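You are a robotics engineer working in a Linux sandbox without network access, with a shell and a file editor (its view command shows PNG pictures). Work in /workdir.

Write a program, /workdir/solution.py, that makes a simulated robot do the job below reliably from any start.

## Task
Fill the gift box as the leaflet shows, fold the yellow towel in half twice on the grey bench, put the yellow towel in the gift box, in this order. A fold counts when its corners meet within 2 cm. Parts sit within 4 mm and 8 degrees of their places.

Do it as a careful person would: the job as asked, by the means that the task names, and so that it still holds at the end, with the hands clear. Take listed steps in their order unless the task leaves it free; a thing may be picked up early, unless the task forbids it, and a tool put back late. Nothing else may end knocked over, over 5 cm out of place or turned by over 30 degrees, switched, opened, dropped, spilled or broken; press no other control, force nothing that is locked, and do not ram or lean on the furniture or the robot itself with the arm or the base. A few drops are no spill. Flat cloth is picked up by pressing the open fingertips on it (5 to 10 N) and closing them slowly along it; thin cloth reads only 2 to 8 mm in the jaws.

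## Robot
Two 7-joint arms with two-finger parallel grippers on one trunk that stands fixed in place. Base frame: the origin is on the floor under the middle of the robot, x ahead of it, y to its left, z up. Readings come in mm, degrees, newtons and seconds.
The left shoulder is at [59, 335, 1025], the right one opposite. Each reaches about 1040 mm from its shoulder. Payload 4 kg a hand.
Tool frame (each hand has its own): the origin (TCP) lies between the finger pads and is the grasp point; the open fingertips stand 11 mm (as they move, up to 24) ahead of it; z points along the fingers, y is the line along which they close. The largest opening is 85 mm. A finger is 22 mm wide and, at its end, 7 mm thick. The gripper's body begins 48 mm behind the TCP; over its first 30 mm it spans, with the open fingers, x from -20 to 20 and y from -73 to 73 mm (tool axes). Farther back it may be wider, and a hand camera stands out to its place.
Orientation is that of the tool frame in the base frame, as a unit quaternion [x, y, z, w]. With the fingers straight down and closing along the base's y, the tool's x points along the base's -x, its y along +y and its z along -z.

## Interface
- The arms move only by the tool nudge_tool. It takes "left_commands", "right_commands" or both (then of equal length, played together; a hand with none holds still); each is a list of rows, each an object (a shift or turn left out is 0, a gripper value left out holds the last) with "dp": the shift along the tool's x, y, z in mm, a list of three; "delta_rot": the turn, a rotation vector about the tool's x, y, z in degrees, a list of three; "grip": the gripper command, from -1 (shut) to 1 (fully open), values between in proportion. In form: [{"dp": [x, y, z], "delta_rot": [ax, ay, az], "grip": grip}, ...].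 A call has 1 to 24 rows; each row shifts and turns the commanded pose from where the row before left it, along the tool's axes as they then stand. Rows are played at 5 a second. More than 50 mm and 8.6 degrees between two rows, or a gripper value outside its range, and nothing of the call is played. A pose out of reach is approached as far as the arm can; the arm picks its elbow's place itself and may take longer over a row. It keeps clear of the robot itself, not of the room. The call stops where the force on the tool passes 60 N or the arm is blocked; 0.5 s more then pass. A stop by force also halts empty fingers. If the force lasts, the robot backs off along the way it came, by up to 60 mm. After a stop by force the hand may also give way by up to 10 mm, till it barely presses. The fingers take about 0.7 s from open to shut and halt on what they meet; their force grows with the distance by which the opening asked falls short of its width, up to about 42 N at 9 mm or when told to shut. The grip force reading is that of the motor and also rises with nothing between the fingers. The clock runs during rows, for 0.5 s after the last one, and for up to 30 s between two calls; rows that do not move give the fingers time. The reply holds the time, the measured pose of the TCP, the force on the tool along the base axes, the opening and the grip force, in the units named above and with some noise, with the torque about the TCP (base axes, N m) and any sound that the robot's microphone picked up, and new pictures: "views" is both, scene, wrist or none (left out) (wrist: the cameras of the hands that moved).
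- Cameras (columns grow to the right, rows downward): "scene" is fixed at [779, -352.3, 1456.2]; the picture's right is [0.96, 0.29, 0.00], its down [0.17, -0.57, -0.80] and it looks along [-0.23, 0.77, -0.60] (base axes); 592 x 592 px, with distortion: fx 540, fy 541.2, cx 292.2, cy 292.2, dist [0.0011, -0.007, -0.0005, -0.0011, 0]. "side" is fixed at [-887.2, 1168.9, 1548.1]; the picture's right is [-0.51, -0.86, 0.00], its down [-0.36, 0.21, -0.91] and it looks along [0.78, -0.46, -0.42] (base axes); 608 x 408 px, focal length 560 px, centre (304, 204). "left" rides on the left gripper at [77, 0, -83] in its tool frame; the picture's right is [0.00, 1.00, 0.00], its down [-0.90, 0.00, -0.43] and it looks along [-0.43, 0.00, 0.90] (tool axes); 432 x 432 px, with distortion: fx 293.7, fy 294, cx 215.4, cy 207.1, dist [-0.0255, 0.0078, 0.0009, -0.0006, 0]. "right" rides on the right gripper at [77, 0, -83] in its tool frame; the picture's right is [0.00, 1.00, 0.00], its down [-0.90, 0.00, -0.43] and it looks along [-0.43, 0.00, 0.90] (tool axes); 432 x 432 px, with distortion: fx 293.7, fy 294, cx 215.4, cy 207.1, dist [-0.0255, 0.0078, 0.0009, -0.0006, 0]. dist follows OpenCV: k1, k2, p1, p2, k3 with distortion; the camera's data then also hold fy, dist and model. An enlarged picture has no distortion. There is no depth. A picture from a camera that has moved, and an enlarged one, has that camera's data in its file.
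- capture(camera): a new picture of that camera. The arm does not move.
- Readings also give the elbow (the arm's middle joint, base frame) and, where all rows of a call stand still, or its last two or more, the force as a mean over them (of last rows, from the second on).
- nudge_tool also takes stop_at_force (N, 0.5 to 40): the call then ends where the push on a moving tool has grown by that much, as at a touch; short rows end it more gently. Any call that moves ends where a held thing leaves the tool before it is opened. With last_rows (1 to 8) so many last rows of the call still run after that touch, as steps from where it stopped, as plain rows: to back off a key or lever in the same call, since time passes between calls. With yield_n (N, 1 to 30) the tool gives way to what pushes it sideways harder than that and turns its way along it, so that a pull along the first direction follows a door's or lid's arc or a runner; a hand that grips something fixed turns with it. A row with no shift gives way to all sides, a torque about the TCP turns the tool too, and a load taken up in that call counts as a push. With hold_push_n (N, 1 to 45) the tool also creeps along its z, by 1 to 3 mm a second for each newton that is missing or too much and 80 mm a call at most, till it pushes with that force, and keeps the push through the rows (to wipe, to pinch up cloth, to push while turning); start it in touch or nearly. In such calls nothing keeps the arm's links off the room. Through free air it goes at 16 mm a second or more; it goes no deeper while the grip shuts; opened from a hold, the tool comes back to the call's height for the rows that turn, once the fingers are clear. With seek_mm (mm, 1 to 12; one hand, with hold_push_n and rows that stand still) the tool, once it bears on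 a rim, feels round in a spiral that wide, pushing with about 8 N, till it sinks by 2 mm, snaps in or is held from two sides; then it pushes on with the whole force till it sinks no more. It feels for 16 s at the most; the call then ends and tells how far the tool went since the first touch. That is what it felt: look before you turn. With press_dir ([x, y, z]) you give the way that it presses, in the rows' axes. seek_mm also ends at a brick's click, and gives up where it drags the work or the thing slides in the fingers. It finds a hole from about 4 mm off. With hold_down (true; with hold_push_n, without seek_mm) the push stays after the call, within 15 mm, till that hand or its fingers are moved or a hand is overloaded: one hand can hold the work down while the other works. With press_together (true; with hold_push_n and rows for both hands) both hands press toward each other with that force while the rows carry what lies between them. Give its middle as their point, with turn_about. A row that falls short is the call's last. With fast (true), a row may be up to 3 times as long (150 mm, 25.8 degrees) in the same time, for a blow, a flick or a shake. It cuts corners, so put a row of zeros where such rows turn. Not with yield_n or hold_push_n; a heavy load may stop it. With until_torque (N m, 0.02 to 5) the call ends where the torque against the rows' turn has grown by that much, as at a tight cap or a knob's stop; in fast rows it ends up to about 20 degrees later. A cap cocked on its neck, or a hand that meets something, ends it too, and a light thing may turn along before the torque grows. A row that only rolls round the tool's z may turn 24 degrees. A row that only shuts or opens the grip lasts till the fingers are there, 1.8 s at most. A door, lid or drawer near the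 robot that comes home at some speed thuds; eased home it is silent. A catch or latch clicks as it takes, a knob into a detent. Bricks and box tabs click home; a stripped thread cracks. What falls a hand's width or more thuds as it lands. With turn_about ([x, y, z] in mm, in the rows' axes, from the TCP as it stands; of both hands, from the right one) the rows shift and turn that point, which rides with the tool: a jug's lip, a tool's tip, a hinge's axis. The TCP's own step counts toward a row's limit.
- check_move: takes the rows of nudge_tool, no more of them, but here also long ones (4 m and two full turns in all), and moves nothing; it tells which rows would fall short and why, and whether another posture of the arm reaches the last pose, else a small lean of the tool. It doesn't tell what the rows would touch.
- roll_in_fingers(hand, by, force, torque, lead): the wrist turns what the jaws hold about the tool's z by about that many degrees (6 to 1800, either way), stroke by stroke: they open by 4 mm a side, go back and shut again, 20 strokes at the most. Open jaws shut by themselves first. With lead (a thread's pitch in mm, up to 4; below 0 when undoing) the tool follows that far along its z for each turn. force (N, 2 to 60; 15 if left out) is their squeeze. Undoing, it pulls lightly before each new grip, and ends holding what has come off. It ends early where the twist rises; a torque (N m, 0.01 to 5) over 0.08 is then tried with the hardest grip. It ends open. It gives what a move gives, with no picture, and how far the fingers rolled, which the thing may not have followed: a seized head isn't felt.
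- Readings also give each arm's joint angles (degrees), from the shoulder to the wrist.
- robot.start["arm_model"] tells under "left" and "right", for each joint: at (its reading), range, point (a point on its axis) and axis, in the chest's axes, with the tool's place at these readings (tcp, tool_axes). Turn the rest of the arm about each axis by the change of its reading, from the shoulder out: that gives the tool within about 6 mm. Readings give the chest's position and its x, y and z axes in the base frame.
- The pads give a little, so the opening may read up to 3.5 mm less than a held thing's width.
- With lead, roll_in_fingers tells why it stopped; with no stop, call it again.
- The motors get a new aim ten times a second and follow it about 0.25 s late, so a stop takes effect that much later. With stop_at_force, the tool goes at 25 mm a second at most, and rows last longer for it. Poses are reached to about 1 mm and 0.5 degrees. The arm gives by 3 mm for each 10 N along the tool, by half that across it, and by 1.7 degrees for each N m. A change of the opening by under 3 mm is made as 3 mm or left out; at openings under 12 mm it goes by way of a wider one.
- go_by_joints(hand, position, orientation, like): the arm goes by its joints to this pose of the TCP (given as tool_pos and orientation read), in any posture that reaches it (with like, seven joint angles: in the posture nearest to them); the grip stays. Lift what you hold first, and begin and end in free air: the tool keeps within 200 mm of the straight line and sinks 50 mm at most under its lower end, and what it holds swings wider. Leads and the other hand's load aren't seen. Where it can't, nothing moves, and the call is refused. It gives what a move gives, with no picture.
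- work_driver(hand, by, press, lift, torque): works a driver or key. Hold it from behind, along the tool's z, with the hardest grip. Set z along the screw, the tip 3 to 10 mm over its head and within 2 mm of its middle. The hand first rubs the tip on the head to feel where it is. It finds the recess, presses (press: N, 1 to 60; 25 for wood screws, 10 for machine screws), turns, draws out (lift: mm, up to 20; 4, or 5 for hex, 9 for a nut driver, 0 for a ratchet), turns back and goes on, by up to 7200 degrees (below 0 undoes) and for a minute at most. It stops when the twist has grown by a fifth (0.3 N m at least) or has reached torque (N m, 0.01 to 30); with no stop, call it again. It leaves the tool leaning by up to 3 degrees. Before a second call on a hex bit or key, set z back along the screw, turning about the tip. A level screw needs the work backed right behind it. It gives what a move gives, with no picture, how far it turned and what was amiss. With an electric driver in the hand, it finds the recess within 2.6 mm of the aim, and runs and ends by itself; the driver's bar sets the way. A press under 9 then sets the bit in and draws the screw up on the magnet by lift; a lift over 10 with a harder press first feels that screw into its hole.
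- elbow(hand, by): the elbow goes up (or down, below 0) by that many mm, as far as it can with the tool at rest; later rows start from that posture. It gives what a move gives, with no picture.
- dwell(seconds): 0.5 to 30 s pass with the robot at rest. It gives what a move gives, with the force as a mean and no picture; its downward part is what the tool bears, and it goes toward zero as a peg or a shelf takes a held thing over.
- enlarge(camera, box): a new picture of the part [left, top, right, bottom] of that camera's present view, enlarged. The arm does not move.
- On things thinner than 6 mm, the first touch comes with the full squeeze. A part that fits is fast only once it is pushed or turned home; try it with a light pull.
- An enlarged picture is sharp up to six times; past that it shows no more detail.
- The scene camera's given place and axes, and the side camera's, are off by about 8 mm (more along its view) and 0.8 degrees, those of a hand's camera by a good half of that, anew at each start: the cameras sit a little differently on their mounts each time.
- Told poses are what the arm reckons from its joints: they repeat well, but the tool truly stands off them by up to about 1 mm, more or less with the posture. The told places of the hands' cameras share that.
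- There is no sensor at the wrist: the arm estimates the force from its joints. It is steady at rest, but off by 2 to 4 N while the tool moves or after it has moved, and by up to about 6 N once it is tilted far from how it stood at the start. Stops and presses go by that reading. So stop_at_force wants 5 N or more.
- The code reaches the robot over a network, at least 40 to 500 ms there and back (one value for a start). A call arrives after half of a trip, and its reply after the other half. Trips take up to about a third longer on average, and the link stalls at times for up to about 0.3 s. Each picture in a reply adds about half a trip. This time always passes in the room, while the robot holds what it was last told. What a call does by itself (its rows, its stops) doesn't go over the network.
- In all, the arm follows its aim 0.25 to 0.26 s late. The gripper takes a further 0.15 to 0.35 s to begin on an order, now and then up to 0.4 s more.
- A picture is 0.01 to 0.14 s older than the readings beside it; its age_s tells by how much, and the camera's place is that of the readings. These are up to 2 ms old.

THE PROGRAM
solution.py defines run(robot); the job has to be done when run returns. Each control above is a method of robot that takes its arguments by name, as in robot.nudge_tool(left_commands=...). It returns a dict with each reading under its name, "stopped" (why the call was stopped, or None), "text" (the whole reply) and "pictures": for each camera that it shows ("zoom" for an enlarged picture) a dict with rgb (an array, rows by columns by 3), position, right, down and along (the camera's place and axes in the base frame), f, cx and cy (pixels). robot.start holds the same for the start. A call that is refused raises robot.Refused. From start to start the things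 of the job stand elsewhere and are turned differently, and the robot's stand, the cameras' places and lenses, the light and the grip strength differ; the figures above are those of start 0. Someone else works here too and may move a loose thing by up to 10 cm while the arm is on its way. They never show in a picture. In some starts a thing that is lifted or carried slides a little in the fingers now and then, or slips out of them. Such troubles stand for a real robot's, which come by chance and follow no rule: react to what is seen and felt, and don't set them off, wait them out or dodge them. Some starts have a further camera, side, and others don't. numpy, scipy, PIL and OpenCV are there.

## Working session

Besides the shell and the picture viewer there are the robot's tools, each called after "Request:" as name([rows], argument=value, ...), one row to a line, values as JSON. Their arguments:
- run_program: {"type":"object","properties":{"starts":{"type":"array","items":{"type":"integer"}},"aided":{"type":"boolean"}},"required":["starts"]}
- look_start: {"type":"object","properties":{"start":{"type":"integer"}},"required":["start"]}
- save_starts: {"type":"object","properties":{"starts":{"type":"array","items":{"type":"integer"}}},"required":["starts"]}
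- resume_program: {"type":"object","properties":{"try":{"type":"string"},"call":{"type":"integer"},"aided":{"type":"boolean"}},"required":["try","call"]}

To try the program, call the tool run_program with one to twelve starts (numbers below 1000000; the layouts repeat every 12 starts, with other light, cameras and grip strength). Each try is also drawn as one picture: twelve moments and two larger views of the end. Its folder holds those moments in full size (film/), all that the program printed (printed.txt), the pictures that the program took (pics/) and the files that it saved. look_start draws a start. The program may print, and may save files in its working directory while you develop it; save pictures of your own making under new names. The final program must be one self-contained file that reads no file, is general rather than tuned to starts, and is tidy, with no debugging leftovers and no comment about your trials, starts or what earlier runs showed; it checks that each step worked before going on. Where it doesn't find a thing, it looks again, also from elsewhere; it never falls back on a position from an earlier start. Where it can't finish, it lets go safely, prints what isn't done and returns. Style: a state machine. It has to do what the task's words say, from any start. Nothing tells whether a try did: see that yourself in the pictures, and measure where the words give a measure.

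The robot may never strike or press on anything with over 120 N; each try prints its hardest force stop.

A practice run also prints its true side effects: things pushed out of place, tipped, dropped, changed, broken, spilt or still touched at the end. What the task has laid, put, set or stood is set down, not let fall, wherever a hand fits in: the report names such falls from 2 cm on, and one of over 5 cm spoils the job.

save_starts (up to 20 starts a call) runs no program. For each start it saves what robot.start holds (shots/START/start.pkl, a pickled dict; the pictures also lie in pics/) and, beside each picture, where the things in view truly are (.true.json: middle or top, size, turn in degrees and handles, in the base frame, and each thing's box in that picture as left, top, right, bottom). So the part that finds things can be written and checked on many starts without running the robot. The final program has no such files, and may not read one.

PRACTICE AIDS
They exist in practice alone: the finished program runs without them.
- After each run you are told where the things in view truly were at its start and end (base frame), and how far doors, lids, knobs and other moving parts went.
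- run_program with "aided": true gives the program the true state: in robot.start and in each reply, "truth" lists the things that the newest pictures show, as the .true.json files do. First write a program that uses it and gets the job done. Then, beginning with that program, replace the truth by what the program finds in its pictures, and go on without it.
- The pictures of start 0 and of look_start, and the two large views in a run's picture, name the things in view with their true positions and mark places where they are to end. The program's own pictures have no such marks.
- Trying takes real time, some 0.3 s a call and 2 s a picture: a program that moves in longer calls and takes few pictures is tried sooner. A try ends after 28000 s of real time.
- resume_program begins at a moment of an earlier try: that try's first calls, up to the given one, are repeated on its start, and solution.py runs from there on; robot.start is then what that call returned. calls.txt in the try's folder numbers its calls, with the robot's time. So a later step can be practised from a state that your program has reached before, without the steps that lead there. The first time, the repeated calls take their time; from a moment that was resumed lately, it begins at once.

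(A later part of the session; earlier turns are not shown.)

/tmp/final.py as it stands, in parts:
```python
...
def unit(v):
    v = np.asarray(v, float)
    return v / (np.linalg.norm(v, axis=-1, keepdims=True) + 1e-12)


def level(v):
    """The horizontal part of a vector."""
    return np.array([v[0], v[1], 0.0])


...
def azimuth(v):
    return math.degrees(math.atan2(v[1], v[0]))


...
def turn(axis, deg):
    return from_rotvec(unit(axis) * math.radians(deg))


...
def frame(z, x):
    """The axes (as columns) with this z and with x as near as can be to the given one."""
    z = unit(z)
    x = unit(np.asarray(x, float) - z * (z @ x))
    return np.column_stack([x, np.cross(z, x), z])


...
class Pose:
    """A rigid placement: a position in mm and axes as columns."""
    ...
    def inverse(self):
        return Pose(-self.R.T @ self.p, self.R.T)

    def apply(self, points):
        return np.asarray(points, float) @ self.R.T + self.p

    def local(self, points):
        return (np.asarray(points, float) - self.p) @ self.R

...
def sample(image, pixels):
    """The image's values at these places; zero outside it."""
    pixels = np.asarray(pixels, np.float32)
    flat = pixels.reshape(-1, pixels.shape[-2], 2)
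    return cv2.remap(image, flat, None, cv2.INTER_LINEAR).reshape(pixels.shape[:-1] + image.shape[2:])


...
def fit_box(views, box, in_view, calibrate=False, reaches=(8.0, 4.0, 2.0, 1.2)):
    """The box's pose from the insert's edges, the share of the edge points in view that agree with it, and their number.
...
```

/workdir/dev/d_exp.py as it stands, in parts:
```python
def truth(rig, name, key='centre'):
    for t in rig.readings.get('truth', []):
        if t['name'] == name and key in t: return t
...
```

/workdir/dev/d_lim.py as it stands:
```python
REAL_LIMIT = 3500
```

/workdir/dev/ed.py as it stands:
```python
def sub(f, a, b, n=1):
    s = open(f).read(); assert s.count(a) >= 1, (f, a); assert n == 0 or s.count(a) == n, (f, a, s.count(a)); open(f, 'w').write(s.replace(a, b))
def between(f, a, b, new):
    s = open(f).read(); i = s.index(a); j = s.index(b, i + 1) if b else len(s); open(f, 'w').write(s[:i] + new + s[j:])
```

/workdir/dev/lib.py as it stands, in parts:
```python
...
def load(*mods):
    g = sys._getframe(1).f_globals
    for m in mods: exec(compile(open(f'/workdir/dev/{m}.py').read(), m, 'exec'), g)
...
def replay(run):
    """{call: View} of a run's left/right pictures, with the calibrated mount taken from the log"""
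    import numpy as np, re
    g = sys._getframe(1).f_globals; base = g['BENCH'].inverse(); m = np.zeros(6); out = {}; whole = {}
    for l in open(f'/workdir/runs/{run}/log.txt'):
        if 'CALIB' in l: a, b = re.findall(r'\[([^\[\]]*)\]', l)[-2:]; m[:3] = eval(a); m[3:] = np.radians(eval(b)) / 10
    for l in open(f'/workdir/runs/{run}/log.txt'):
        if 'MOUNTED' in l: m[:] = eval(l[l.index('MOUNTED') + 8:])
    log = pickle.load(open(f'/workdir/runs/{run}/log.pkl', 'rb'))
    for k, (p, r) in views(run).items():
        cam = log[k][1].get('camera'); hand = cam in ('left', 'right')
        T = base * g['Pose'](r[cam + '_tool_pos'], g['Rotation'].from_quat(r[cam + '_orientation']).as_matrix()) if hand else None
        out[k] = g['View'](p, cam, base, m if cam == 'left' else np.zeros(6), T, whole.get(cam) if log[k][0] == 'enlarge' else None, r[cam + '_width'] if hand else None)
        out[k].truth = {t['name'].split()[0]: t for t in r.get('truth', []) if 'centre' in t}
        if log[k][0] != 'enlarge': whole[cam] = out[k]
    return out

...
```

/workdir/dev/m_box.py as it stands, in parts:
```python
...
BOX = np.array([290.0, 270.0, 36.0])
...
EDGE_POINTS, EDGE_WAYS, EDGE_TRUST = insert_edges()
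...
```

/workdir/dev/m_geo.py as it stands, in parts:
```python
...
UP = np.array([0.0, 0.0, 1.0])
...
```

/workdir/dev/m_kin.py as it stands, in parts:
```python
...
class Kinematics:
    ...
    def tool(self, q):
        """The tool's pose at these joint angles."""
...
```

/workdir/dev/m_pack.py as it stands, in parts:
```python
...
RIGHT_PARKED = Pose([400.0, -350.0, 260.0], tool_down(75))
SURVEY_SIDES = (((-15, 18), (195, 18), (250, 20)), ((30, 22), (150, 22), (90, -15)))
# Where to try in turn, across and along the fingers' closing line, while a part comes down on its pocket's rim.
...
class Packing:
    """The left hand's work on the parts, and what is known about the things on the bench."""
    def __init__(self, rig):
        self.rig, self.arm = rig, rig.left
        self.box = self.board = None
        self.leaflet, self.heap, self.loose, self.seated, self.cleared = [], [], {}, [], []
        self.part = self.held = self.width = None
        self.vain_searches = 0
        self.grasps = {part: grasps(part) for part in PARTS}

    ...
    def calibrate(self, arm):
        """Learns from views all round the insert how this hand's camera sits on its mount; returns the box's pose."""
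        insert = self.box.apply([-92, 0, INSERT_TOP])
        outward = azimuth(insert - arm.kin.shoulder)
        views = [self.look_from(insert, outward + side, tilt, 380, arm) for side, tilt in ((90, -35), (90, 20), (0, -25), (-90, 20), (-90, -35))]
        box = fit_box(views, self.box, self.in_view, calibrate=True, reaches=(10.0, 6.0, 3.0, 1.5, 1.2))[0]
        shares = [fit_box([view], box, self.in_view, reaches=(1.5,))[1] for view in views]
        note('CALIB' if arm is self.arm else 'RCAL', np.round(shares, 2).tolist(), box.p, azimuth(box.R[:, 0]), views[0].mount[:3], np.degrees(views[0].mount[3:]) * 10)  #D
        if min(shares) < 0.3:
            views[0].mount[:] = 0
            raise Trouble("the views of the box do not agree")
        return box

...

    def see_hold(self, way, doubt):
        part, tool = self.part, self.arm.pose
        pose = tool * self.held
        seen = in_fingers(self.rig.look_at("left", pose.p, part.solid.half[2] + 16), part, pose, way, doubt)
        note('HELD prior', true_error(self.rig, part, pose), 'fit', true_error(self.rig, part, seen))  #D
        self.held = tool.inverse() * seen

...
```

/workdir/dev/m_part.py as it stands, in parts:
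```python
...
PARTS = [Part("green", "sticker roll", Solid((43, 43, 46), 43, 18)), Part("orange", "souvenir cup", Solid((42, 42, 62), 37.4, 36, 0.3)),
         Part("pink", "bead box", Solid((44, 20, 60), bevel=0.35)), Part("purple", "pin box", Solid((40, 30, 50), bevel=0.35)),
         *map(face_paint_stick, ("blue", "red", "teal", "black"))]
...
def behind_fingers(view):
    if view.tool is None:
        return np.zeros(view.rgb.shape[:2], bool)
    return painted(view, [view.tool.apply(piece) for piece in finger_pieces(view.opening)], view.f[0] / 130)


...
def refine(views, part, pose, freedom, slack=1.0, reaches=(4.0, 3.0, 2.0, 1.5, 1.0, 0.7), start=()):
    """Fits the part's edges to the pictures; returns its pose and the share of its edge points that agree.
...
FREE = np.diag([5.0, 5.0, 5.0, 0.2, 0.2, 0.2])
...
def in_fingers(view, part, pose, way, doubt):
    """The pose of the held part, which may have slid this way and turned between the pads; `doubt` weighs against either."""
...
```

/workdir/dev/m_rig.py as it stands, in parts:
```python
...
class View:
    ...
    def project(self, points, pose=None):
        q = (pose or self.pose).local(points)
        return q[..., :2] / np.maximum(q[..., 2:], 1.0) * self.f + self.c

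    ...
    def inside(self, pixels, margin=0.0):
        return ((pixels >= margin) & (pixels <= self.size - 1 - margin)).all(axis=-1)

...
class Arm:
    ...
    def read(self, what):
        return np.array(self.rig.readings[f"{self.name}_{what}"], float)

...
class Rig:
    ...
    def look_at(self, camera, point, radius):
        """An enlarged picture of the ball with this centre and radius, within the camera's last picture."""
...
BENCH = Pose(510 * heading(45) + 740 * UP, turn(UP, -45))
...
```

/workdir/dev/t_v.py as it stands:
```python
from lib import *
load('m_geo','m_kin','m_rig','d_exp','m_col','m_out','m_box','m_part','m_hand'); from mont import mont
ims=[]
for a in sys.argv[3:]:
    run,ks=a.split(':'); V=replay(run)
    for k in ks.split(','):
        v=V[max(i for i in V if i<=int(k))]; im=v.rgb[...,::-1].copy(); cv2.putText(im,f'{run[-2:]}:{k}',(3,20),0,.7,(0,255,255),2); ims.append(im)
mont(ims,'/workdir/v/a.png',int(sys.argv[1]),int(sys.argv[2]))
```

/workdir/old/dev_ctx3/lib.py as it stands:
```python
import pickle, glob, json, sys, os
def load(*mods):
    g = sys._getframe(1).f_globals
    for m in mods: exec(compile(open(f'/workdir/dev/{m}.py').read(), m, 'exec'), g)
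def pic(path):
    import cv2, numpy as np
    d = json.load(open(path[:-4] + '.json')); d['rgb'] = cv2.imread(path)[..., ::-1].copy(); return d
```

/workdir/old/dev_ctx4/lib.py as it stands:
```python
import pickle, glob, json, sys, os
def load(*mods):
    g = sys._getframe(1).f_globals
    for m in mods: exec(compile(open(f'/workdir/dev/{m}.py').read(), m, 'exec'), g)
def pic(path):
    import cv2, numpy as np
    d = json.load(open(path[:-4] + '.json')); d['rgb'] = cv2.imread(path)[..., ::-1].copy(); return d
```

```bash
cd /workdir/dev; cat > t_cal9.py <<'E'
from lib import *
load('m_geo','m_kin','m_rig','d_exp','m_col','m_out','m_box','m_part','m_hand')
note=lambda *a:None
def inview(v,b):
    px=v.project(b.apply(EDGE_POINTS)); return v.inside(px,6)&(sample(behind_fingers(v).astype('f'),px[None])[0]<.1)
for run in sys.argv[1:]:
    V=replay(run); cal=[V[k] for k in sorted(V) if k<=19][-5:]; m=cal[0].mount
    l=[l for l in open(f'/workdir/runs/{run}/log.txt') if ' BOX ' in l][0]; p=eval(l[l.index('BOX')+4:l.rindex(']')+1]); b0=Pose(p,turn(UP,float(l.split()[-1])))
    for name,R in (('now',(10.,6.,3.,1.5,1.2)),('long',(10.,10.,6.,6.,3.,3.,1.5,1.2)),('wide',(14.,10.,8.,6.,4.,3.,2.,1.5,1.2))):
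        m[:]=0; b,s,n=fit_box(cal,b0,inview,True,R)
        print(run[-3:],name,b.p.round(1),round(azimuth(b.R[:,0]),1),m[:3].round(1),(np.degrees(m[3:])*10).round(1),round(s,3),[round(fit_box([v],b,inview,reaches=(1.5,))[1],2) for v in cal])
E
python3 t_cal9.py 049_start116 049_start109 049_start113 049_start111 049_start108; python3 t_v.py 3 500 049_start116:7,10,13,16,19
```

```text
116 now [348.5 205.1  -1.4] -2.1 [ 0.7 -8.2  4.8] [ -3.5 -10.4   5.6] 0.677 [np.float64(0.99), np.float64(0.85), np.float64(0.96), np.float64(0.72), np.float64(0.75)]
116 long [348.5 205.   -1.4] -2.1 [ 0.7 -8.1  4.8] [ -3.4 -10.5   6.1] 0.675 [np.float64(0.99), np.float64(0.85), np.float64(0.96), np.float64(0.74), np.float64(0.75)]
116 wide [348.5 205.1  -1.4] -2.1 [ 0.7 -8.2  4.8] [ -3.4 -10.5   5.8] 0.676 [np.float64(0.99), np.float64(0.85), np.float64(0.96), np.float64(0.73), np.float64(0.75)]
109 now [423.9 174.8  -1.3] -1.3 [6.  1.5 2.4] [ 1.2 -1.9  6.7] 0.872 [np.float64(0.99), np.float64(0.98), np.float64(0.98), np.float64(0.54), np.float64(0.99)]
109 long [423.9 174.8  -1.3] -1.3 [6.  1.5 2.4] [ 1.2 -1.9  6.7] 0.873 [np.float64(0.99), np.float64(0.98), np.float64(0.98), np.float64(0.54), np.float64(1.0)]
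109 wide [423.9 174.8  -1.3] -1.3 [6.  1.5 2.4] [ 1.3 -1.9  6.7] 0.873 [np.float64(0.99), np.float64(0.98), np.float64(0.98), np.float64(0.54), np.float64(1.0)]
113 now [ 3.772e+02  2.081e+02 -3.000e-01] -171.1 [-1.3 -1.4 -2.4] [-2.3 -1.8  1.6] 0.923 [np.float64(0.93), np.float64(0.89), np.float64(1.0), np.float64(0.86), np.float64(0.97)]
113 long [ 3.772e+02  2.081e+02 -3.000e-01] -171.2 [-1.3 -1.4 -2.4] [-2.3 -1.8  1.7] 0.923 [np.float64(0.93), np.float64(0.89), np.float64(1.0), np.float64(0.86), np.float64(0.97)]
113 wide [ 3.772e+02  2.081e+02 -3.000e-01] -171.2 [-1.3 -1.4 -2.4] [-2.3 -1.8  1.8] 0.92 [np.float64(0.93), np.float64(0.89), np.float64(1.0), np.float64(0.85), np.float64(0.97)]
111 now [380.7 196.1   0.7] 65.0 [-1.8 -0.2 -2.8] [ 2.7 -4.4  9.1] 0.865 [np.float64(0.87), np.float64(0.94), np.float64(0.98), np.float64(0.78), np.float64(0.99)]
111 long [380.7 196.1   0.7] 65.0 [-1.8 -0.1 -2.8] [ 2.8 -4.3  9.3] 0.861 [np.float64(0.86), np.float64(0.94), np.float64(0.99), np.float64(0.77), np.float64(0.99)]
111 wide [380.7 196.1   0.7] 65.0 [-1.7 -0.1 -2.8] [ 2.8 -4.4  9.1] 0.865 [np.float64(0.87), np.float64(0.94), np.float64(0.98), np.float64(0.77), np.float64(0.99)]
108 now [ 3.391e+02  1.933e+02 -1.000e-01] 78.0 [1.6 2.4 0.9] [-2.5 -1.4  1.6] 0.764 [np.float64(0.78), np.float64(0.7), np.float64(0.84), np.float64(0.85), np.float64(0.74)]
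108 long [ 3.392e+02  1.933e+02 -2.000e-01] 77.9 [1.7 2.3 0.9] [-2.8 -1.7  2. ] 0.767 [np.float64(0.77), np.float64(0.7), np.float64(0.86), np.float64(0.84), np.float64(0.74)]
108 wide [ 3.392e+02  1.933e+02 -2.000e-01] 77.9 [1.5 2.3 0.9] [-2.7 -1.4  2.4] 0.756 [np.float64(0.76), np.float64(0.7), np.float64(0.85), np.float64(0.85), np.float64(0.72)]
```

View /workdir/v/a.png

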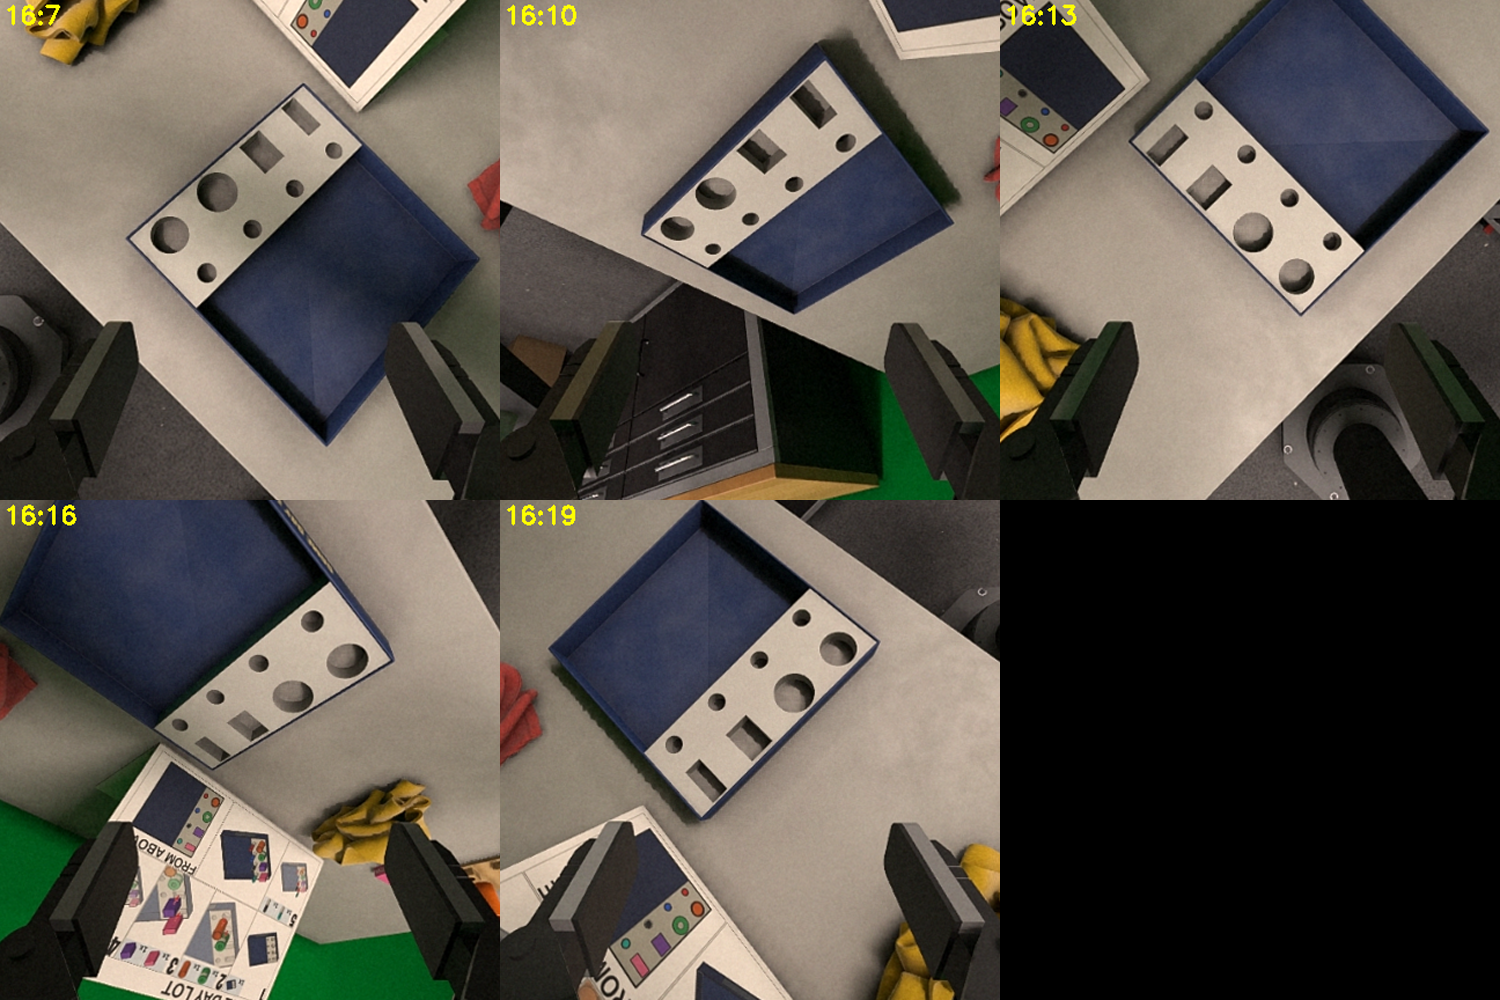

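```bash
cd /workdir/dev; cat m_hand.py; sed -n '/^def refine/,/^def [a-z_]*(/p' m_part.py | head -60; grep -n 'SLIDING =' m_*.py
```

```text
# ---------------------------------------------------------------- the hand's shape

def finger_reach(opening):
    """How far the fingertips stand ahead of the tool's origin."""
    return 24 - 13 * (opening / 85) ** 2.6


def finger_pieces(opening):
    """The corners of convex pieces that hold the fingers, their links and the palm, in the tool's frame."""
    w, reach = opening / 2, finger_reach(opening)
    sections = [(11, w, w + 7.5, reach), (11, w, w + 14, reach - 37), (14, w - 4, w + 32, reach - 46), (20, 8, max(w + 32, 62), -65), (20, 0, 66, -90)]
    rings = [np.array([[a * x, y, z] for a, y in ((-1, near), (1, near), (1, far), (-1, far))]) for x, near, far, z in sections]
    fingers = [np.vstack(pair) * [1, side, 1] for pair in zip(rings, rings[1:]) for side in (-1, 1)]
    return fingers + [Solid((40, 76, 42)).corners() - 69 * UP]


@functools.lru_cache(None)
def hand_points(opening):
    """Points all over the hand, its camera and the wrist, in the tool's frame."""
    def block(low, high, step):
        size = np.subtract(high, low)
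        return Solid(size + step).skin(step)[0].clip(-size / 2, size / 2) + np.add(low, high) / 2

    points = []
    for piece, step in zip(finger_pieces(opening), (5, 5, 8, 8, 11, 11, 12, 12)):
        a, b = piece[:4], piece[4:]
        for t in np.linspace(0, 1, 1 + math.ceil(abs(a[0, 2] - b[0, 2]) / step)):
            ring = a + t * (b - a)
            points += [np.linspace(p, q, math.ceil(norm(q - p) / step), endpoint=False) for p, q in zip(ring, np.roll(ring, 1, axis=0))]
    points += [block((-20, -38, -80), (20, 38, -48), 12), block((62, -18, -126), (102, 18, -78), 12), block((-56, -21, -130), (-30, 21, -86), 12),
               block((40, -47, -166), (82, 47, -128), 16), Solid((82, 82, 70), 82).skin(13)[0] - 113 * UP, Solid((92, 92, 200), 92).skin(22)[0] - 245 * UP]
    return np.vstack(points)


def hands_gap(a, b):
    """How near hands at these two poses come to each other, up to 60 mm."""
    points = hand_points(60)[::2]
    return min(60.0, spatial.cKDTree(a.apply(points)).query(b.apply(points), distance_upper_bound=60)[0].min())


def clearance(points, obstacles, enough=12.0):
    """How near these points come to the bench or to any of the solids, up to `enough`."""
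    gap = min(enough, points[:, 2].min() + 1.5)
    for solid, pose in obstacles:
        near = points[np.abs(points - pose.p).max(axis=1) < norm(solid.half) + gap]
        if len(near) and gap > 0:
            gap = min(gap, solid.distance(pose.local(near)).min())
    return gap
def refine(views, part, pose, freedom, slack=1.0, reaches=(4.0, 3.0, 2.0, 1.5, 1.0, 0.7), start=()):
    """Fits the part's edges to the pictures; returns its pose and the share of its edge points that agree.

    The rows of `freedom` are the shifts (mm) and turns (rad) that are to be expected; each view may be off by `slack` mm."""
    count, x = len(freedom), np.zeros(len(freedom) + 3 * len(views))
    x[:len(start)] = start
    for reach in reaches:
        rows, offsets, weights, fitted = [], [], [], pose.nudged(x[:count] @ freedom)
        for i, view in enumerate(views):
            own = slice(count + 3 * i, count + 3 * i + 3)
            placed = fitted.shifted(slack * x[own])
            points, across, offset, weight = edge_offsets(view, part, placed, reach)
            row = np.zeros((len(points), len(x)))
            row[:, :count], row[:, own] = np.hstack([across, np.cross(points - placed.p, across)]) @ freedom.T, slack * across
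            rows.append(row), offsets.append(offset), weights.append(weight)
        J, offsets, weights, step = np.vstack(rows), np.concatenate(offsets), np.concatenate(weights), np.zeros(len(x))
        for softness in (0.8, 0.5, 0.3, 0.3):
            w = 2.0 * weights / (1 + ((offsets - J @ step) / (softness * reach)) ** 2)
            step = np.linalg.solve(J.T * w @ J + np.eye(len(x)), J.T * w @ offsets - x)
        x += step
    return pose.nudged(x[:count] @ freedom), float(weights[np.abs(offsets - J @ step) < 0.35].sum() / max(len(offsets), 30))


FREE = np.diag([5.0, 5.0, 5.0, 0.2, 0.2, 0.2])
SLIDING = FREE[[0, 1, 5]]
OVER = Pose([0, 0, 0], turn([1, 0, 0], 180))


def lowest(part, pose):
m_part.py:277:SLIDING = FREE[[0, 1, 5]]
```

```bash
cd /workdir/dev; grep -n -A32 '^def in_fingers' m_part.py; grep -n -A10 '^def behind_fingers' m_*.py
```

```text
306:def in_fingers(view, part, pose, way, doubt):
307-    """The pose of the held part, which may have slid this way and turned between the pads; `doubt` weighs against either."""
308-    closing, still = view.tool.R[:, 1], np.zeros(3)
309-    freedom = np.array([[*5.0 * way, *still], [*0.04 * np.cross(closing, pose.p - view.tool.p), *0.04 * closing],
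310-                        [*0.3 * np.cross(closing, way), *still], [*0.4 * closing, *still]])
311-    best, bar = pose, 0.35
312-    for loose, slides, swings in (((0.1, 0.05), [0], [0]), ((1, 0.1), range(-3, 4), [0]), ((1, 1), range(-3, 4), range(-6, 7, 2))):
313-        fits = [refine([view], part, pose, freedom * np.c_[[*loose, 1, 1]], 0.0, (3.0, 2.0, 1.2, 0.7), start)
314-                for start in itertools.product(slides, swings)]
315-        fit, edges = max(fits, key=lambda fit: fit[1] - 0.01 * norm(fit[0].p - pose.p) - 0.01 * turn_between(fit[0].R, pose.R))
316-        note('HOLD', f'{edges:.2f}', view.tool.R.T @ (fit.p - pose.p), turn_between(fit.R, pose.R), edges > bar)  #D
317-        best, bar = fit if edges > bar else best, max(bar, edges + doubt)
318-    return best
319-
320-
321-def is_gone(view, part, pose):
322-    seen, right = agreement(view, part, pose)
323-    return seen > 0.4 and right < 0.38 * seen
324-
325-
326-def lettering(views, part, pose):
327-    """How much more it looks as if a box's lettered end were its top than its bottom (mm2 of face in view)."""
328-    points, areas = part.skins[1]
329-    inner = (np.abs(points[:, :2]) < 0.75 * part.solid.half[:2]).all(axis=1)
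330-    total = 0.0
331-    for view in views:
332-        pale = ramp(0.3 - shades(view)[1], 0.1) * ~behind_fingers(view) - 0.1 * tint(view, part.colour)
333-        for end in (-1, 1):
334-            face = inner & (end * areas[:, 2] > 0)
335-            if end * unit(pose.local(view.pose.p))[2] > 0.25:
336-                total += 10 * end * coverage(view, pale.astype(np.float32), (points[face], areas[face]), pose.p[None], pose.R[None])[0][0]
337-    return total
338-
m_part.py:121:def behind_fingers(view):
m_part.py-122-    if view.tool is None:
m_part.py-123-        return np.zeros(view.rgb.shape[:2], bool)
m_part.py-124-    return painted(view, [view.tool.apply(piece) for piece in finger_pieces(view.opening)], view.f[0] / 130)
m_part.py-125-
m_part.py-126-
m_part.py-127-@cached
m_part.py-128-def off_bench(view):
m_part.py-129-    """The pixels outside the bench's top, which is the largest patch of plain grey."""
m_part.py-130-    if view.whole:
m_part.py-131-        pixels = np.stack(np.meshgrid(*map(np.arange, view.size)), axis=-1)
```

```bash
cd /workdir/dev; cat > t_lat.py <<'E'
from lib import *
import re
load('m_geo','m_kin','m_rig','d_exp','m_col','m_out','m_box','m_part','m_hand')
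note=lambda *a:None
base=BENCH.inverse()
for run in sys.argv[1:]:
    V=replay(run); L=open(f'/workdir/runs/{run}/log.txt').read().split('\n'); out=[]; col=None; first=False
    log=pickle.load(open(f'/workdir/runs/{run}/log.pkl','rb'))
    for i,l in enumerate(L):
        if '] TAKE ' in l: col=l.split()[3]; first=True
        if '] HELD ' in l and first:
            first=False; k=int(l[1:].split()[0]); v=V[k]; part=[p for p in PARTS if p.colour==col][0]
            if col not in v.truth or v.truth[col]['tilt']>6 or 'ASIDE' in ''.join(L[i:i+5]): continue
            t=v.truth[col]; c=v.tool.R[:,1]; p=base.apply(t['centre']); p=p-c*(c@(p-v.tool.p))
            best=None
            for yaw in (0,90):
                R=frame(UP,turn(UP,yaw)@unit(level(c))); F=np.array([[0,0,1.,0,0,0],[*np.cross(c,UP),0,0,0],[0,0,0,*(.03*c)],[*(2*c),0,0,0]])
                for s in (-1,0,1):
                    f,e=refine([v],part,Pose(p,R),F,0.,(3.,2.,1.2,.7),(0,0,0,s))
                    if best is None or e>best[1]: best=f,e
            ins=[]
            for m in L[i:]:
                if '] IN (' in m: ins.append(m[m.index('IN (')+3:m.index(')')+1].replace(' ',''))
                if 'SITS' in m or 'TROUBLE' in m: break
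            out.append(f"{col[:3]} {c@(best[0].p-p):+.1f}/{best[1]:.2f}{'' if len(ins)<2 else ins[-1]}")
    print(run[-3:],' '.join(out))
E
python3 t_lat.py 049_start116 049_start109 049_start113 049_start111 049_start108 049_start118 049_start115 049_start112 049_start110 049_start117 049_start119 049_start114
```

```text
116 gre +2.2/0.73(0,-1.4) ora +2.4/0.58 pin +2.3/0.54(-4.5,0) pur -0.9/0.69 blu +2.0/0.46 red +1.6/0.42(-1.8,-1.5) tea +1.9/0.48 bla +1.9/0.47
109 gre +0.9/0.80 ora +0.9/0.52(0,0) pin +1.2/0.66 pur +1.0/0.64 blu +0.7/0.44 red +0.7/0.45 tea +0.8/0.59 bla +0.8/0.56Traceback (most recent call last):
  File "/workdir/dev/t_lat.py", line 13, in <module>
    if col not in v.truth or v.truth[col]['tilt']>6 or 'ASIDE' in ''.join(L[i:i+5]): continue
                             ~~~~~~~~~~~~^^^^^^^^
KeyError: 'tilt'
```

```bash
cd /workdir/dev; sed -i "s/v.truth\[col\]\['tilt'\]/v.truth[col].get('tilt',0)/" t_lat.py; python3 t_lat.py 049_start113 049_start111 049_start108 049_start118 049_start115 049_start112 049_start110 049_start117 049_start119 049_start114
```

```text
113 gre -0.0/0.90 ora -0.4/0.57 pin -0.1/0.83 pur +0.1/0.92(-1.5,0) blu -0.2/0.63 red +0.0/0.00(3,0) tea +0.3/0.49 bla +0.2/0.52
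111 gre +1.1/0.83 ora +1.0/0.67(0,0) pin +1.0/0.83 pur +1.3/0.65 blu +1.1/0.57(0,1.4) red +1.0/0.58 tea +1.1/0.51(0,0) bla +1.0/0.47(0,0)
108 gre +0.2/0.68 ora +0.4/0.66 pin +0.1/0.85 pur +0.1/0.78 blu +0.6/0.50 red -0.3/0.59 tea +0.6/0.44 bla +0.5/0.46
118 gre +0.1/0.86 ora +0.0/0.72(3,0) pin +0.1/0.82 pur -0.1/0.94 blu +0.0/0.61 red +0.8/0.04 tea -0.0/0.48 bla -0.0/0.59
115 gre +0.6/0.68 ora +0.9/0.57 pin +0.7/0.58(-1.5,0) pur +0.6/0.79 blu +0.5/0.46 red +0.0/0.00 tea +0.8/0.52 bla +0.7/0.56
112 gre +0.5/0.84 ora +0.4/0.71 pin +0.4/0.89 pur +0.5/0.98 blu +0.4/0.50 red -0.1/0.00 tea +0.5/0.49 bla +0.5/0.48
110 gre +0.1/0.94 ora +0.1/0.68 pin +0.3/0.80 pur +0.0/0.72 blu -0.1/0.48(0,0) red +2.5/0.11 tea -0.2/0.51 bla +0.1/0.50
117 gre +0.5/0.85 ora +0.5/0.74 pin +0.3/0.80 pur +0.6/0.79 blu +0.4/0.61 red -1.2/0.05 tea +0.3/0.52(0,0) bla +0.4/0.47
119 gre -0.3/0.79 ora -0.5/0.67 pin -0.3/0.92 pur -0.3/0.85 blu -0.2/0.54 red -0.4/0.49 tea -0.4/0.58 bla -0.4/0.52
114 gre +0.6/0.85 ora +0.6/0.63 pin +0.6/0.79 pur +0.7/0.73 blu +0.4/0.40 red +0.3/0.59 tea +0.7/0.48
```

```bash
cd /workdir/dev; python3 - <<'E'
from ed import *
sub('m_part.py','''def is_gone(view, part, pose):''','''def off_centre(view, part, pose):
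    """How far from midway between the pads the held part seems to be; None if its edges are not clear."""
    closing, still = view.tool.R[:, 1], np.zeros(3)
    freedom = np.array([[*1.5 * closing, *still], [*2.0 * UP, *still], [*np.cross(closing, UP), *still], [*still, *0.03 * closing]])
    seen, edges = max((refine([view], part, pose, freedom, 0.0, (3.0, 2.0, 1.2, 0.7), [start]) for start in (-1, 0, 1)), key=lambda fit: fit[1])
    note('CENTRE', closing @ (seen.p - view.tool.p), edges * 100)  #D
    return closing @ (seen.p - view.tool.p) if edges > 0.42 else None


def is_gone(view, part, pose):''')
between('m_pack.py','''    def see_hold(self, way, doubt):''','''        note('HELD prior''','''    def centre_camera(self, view, pose):
        """Corrects the camera's mount so that held parts show midway between the pads; far views stay as they are."""
        offset = off_centre(view, self.part, pose)
        if offset is not None:
            shift = np.median([*self.offsets, offset])
            self.offsets = np.append(self.offsets, offset) - shift
            view.mount[[0, 4]] += np.array([-SIGHT, 1.0]) * shift / (SIGHT - view.pose.local(pose.p)[2])

    def see_hold(self, way, doubt):
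        part, tool = self.part, self.arm.pose
        pose = tool * self.held
        view = self.rig.look_at("left", pose.p, part.solid.half[2] + 16)
        self.centre_camera(view, pose)
        seen = in_fingers(view, part, pose, way, doubt)
''')
sub('m_pack.py','outward + side, tilt, 380, arm)','outward + side, tilt, SIGHT, arm)')
sub('m_pack.py','''SURVEY_SIDES =''','''SIGHT = 380.0
SURVEY_SIDES =''')
sub('m_pack.py','''        self.vain_searches = 0
''','''        self.vain_searches, self.offsets = 0, []
''')
E
cat > t_lat2.py <<'E'
from lib import *
load('m_geo','m_kin','m_rig','d_exp','m_col','m_out','m_box','m_part','m_hand','m_plan','m_pack')
out=[]
note=lambda *a: out.append(f'{a[1]:+.1f}/{a[2]:.0f}') if a[0]=='CENTRE' else None
base=BENCH.inverse()
def inview(v,b):
    px=v.project(b.apply(EDGE_POINTS)); return v.inside(px,6)&(sample(behind_fingers(v).astype('f'),px[None])[0]<.1)
for run in sys.argv[1:]:
    V=replay(run); L=open(f'/workdir/runs/{run}/log.txt').read().split('\n'); out.clear(); col=None
    P=Packing.__new__(Packing); P.offsets=[]
    cal=[V[k] for k in sorted(V) if k<=19][-5:]; m=cal[0].mount; m0=m.copy()
    l=[l for l in L if ' CALIB ' in l][0]; s=l[l.index(']',l.index('CALIB'))+2:]; b0=Pose(eval(s[:s.index(']')+1]),turn(UP,float(s[s.index(']')+1:].split()[0])))
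    s0=fit_box(cal,b0,inview,False,(1.5,))[1]
    for i,l in enumerate(L):
        if '] TAKE ' in l: col=l.split()[3]; first=True
        if '] HELD ' in l and first:
            first=False; k=int(l[1:].split()[0]); v=V[k]; P.part=[p for p in PARTS if p.colour==col][0]
            if col not in v.truth or v.truth[col].get('tilt',0)>6: continue
            t=v.truth[col]; c=v.tool.R[:,1]; p=base.apply(t['centre']); p=p-c*(c@(p-v.tool.p))
            poses=[Pose(p,frame(UP,turn(UP,yaw)@unit(level(c)))) for yaw in (0,90)]
            pose=max(poses,key=lambda q:refine([v],P.part,q,0.4*FREE,0.,(3.,2.,1.2,.7))[1])
            P.centre_camera(v,pose)
    print(run[-3:],' '.join(out),(m-m0)[[0,4]].round(4),round(s0,2),round(fit_box(cal,b0,inview,False,(1.5,))[1],2))
E
python3 t_lat2.py 049_start116 049_start111 049_start109 049_start113
```

```text
116 +2.2/72 +0.1/58 +0.0/78 +0.2/68 +0.0/80 -0.0/54 -0.3/62 -0.2/63 -0.1/62 [-3.2962  0.0087] 0.68 0.65
111 +1.0/82 -0.1/73 +0.1/90 +0.2/67 +0.2/56 +0.0/65 +0.1/47 -0.0/54 [-1.6335  0.0043] 0.86 0.86
109 +0.9/78 -0.1/50 +0.3/81 +0.1/62 -0.2/59 -0.2/56 +0.0/62 -0.1/51 [-1.2972  0.0034] 0.87 0.87
113 -0.0/86 -0.4/58 +0.4/77 +0.1/93 -0.2/62 -0.0/0 +0.1/55 +0.1/66 [-0.2137  0.0006] 0.92 0.92
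```

```bash
cd /workdir/dev; echo 'REAL_LIMIT = 3300' > d_lim.py; python3 final.py /tmp/final.py; for m in part pack cloth job rig kin out; do cp m_$m.py /tmp/m_${m}_051.py; done; ./mj d_lim.py; python3 -c "import ast;ast.parse(open('/workdir/solution.py').read())"; python3 -m pyflakes /workdir/solution.py 2>&1 | head
```

```text
unused []
unknown set()
/tmp/final.py 2467 lines, longest 157
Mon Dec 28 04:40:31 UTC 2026
python3.13: No module named pyflakes
```

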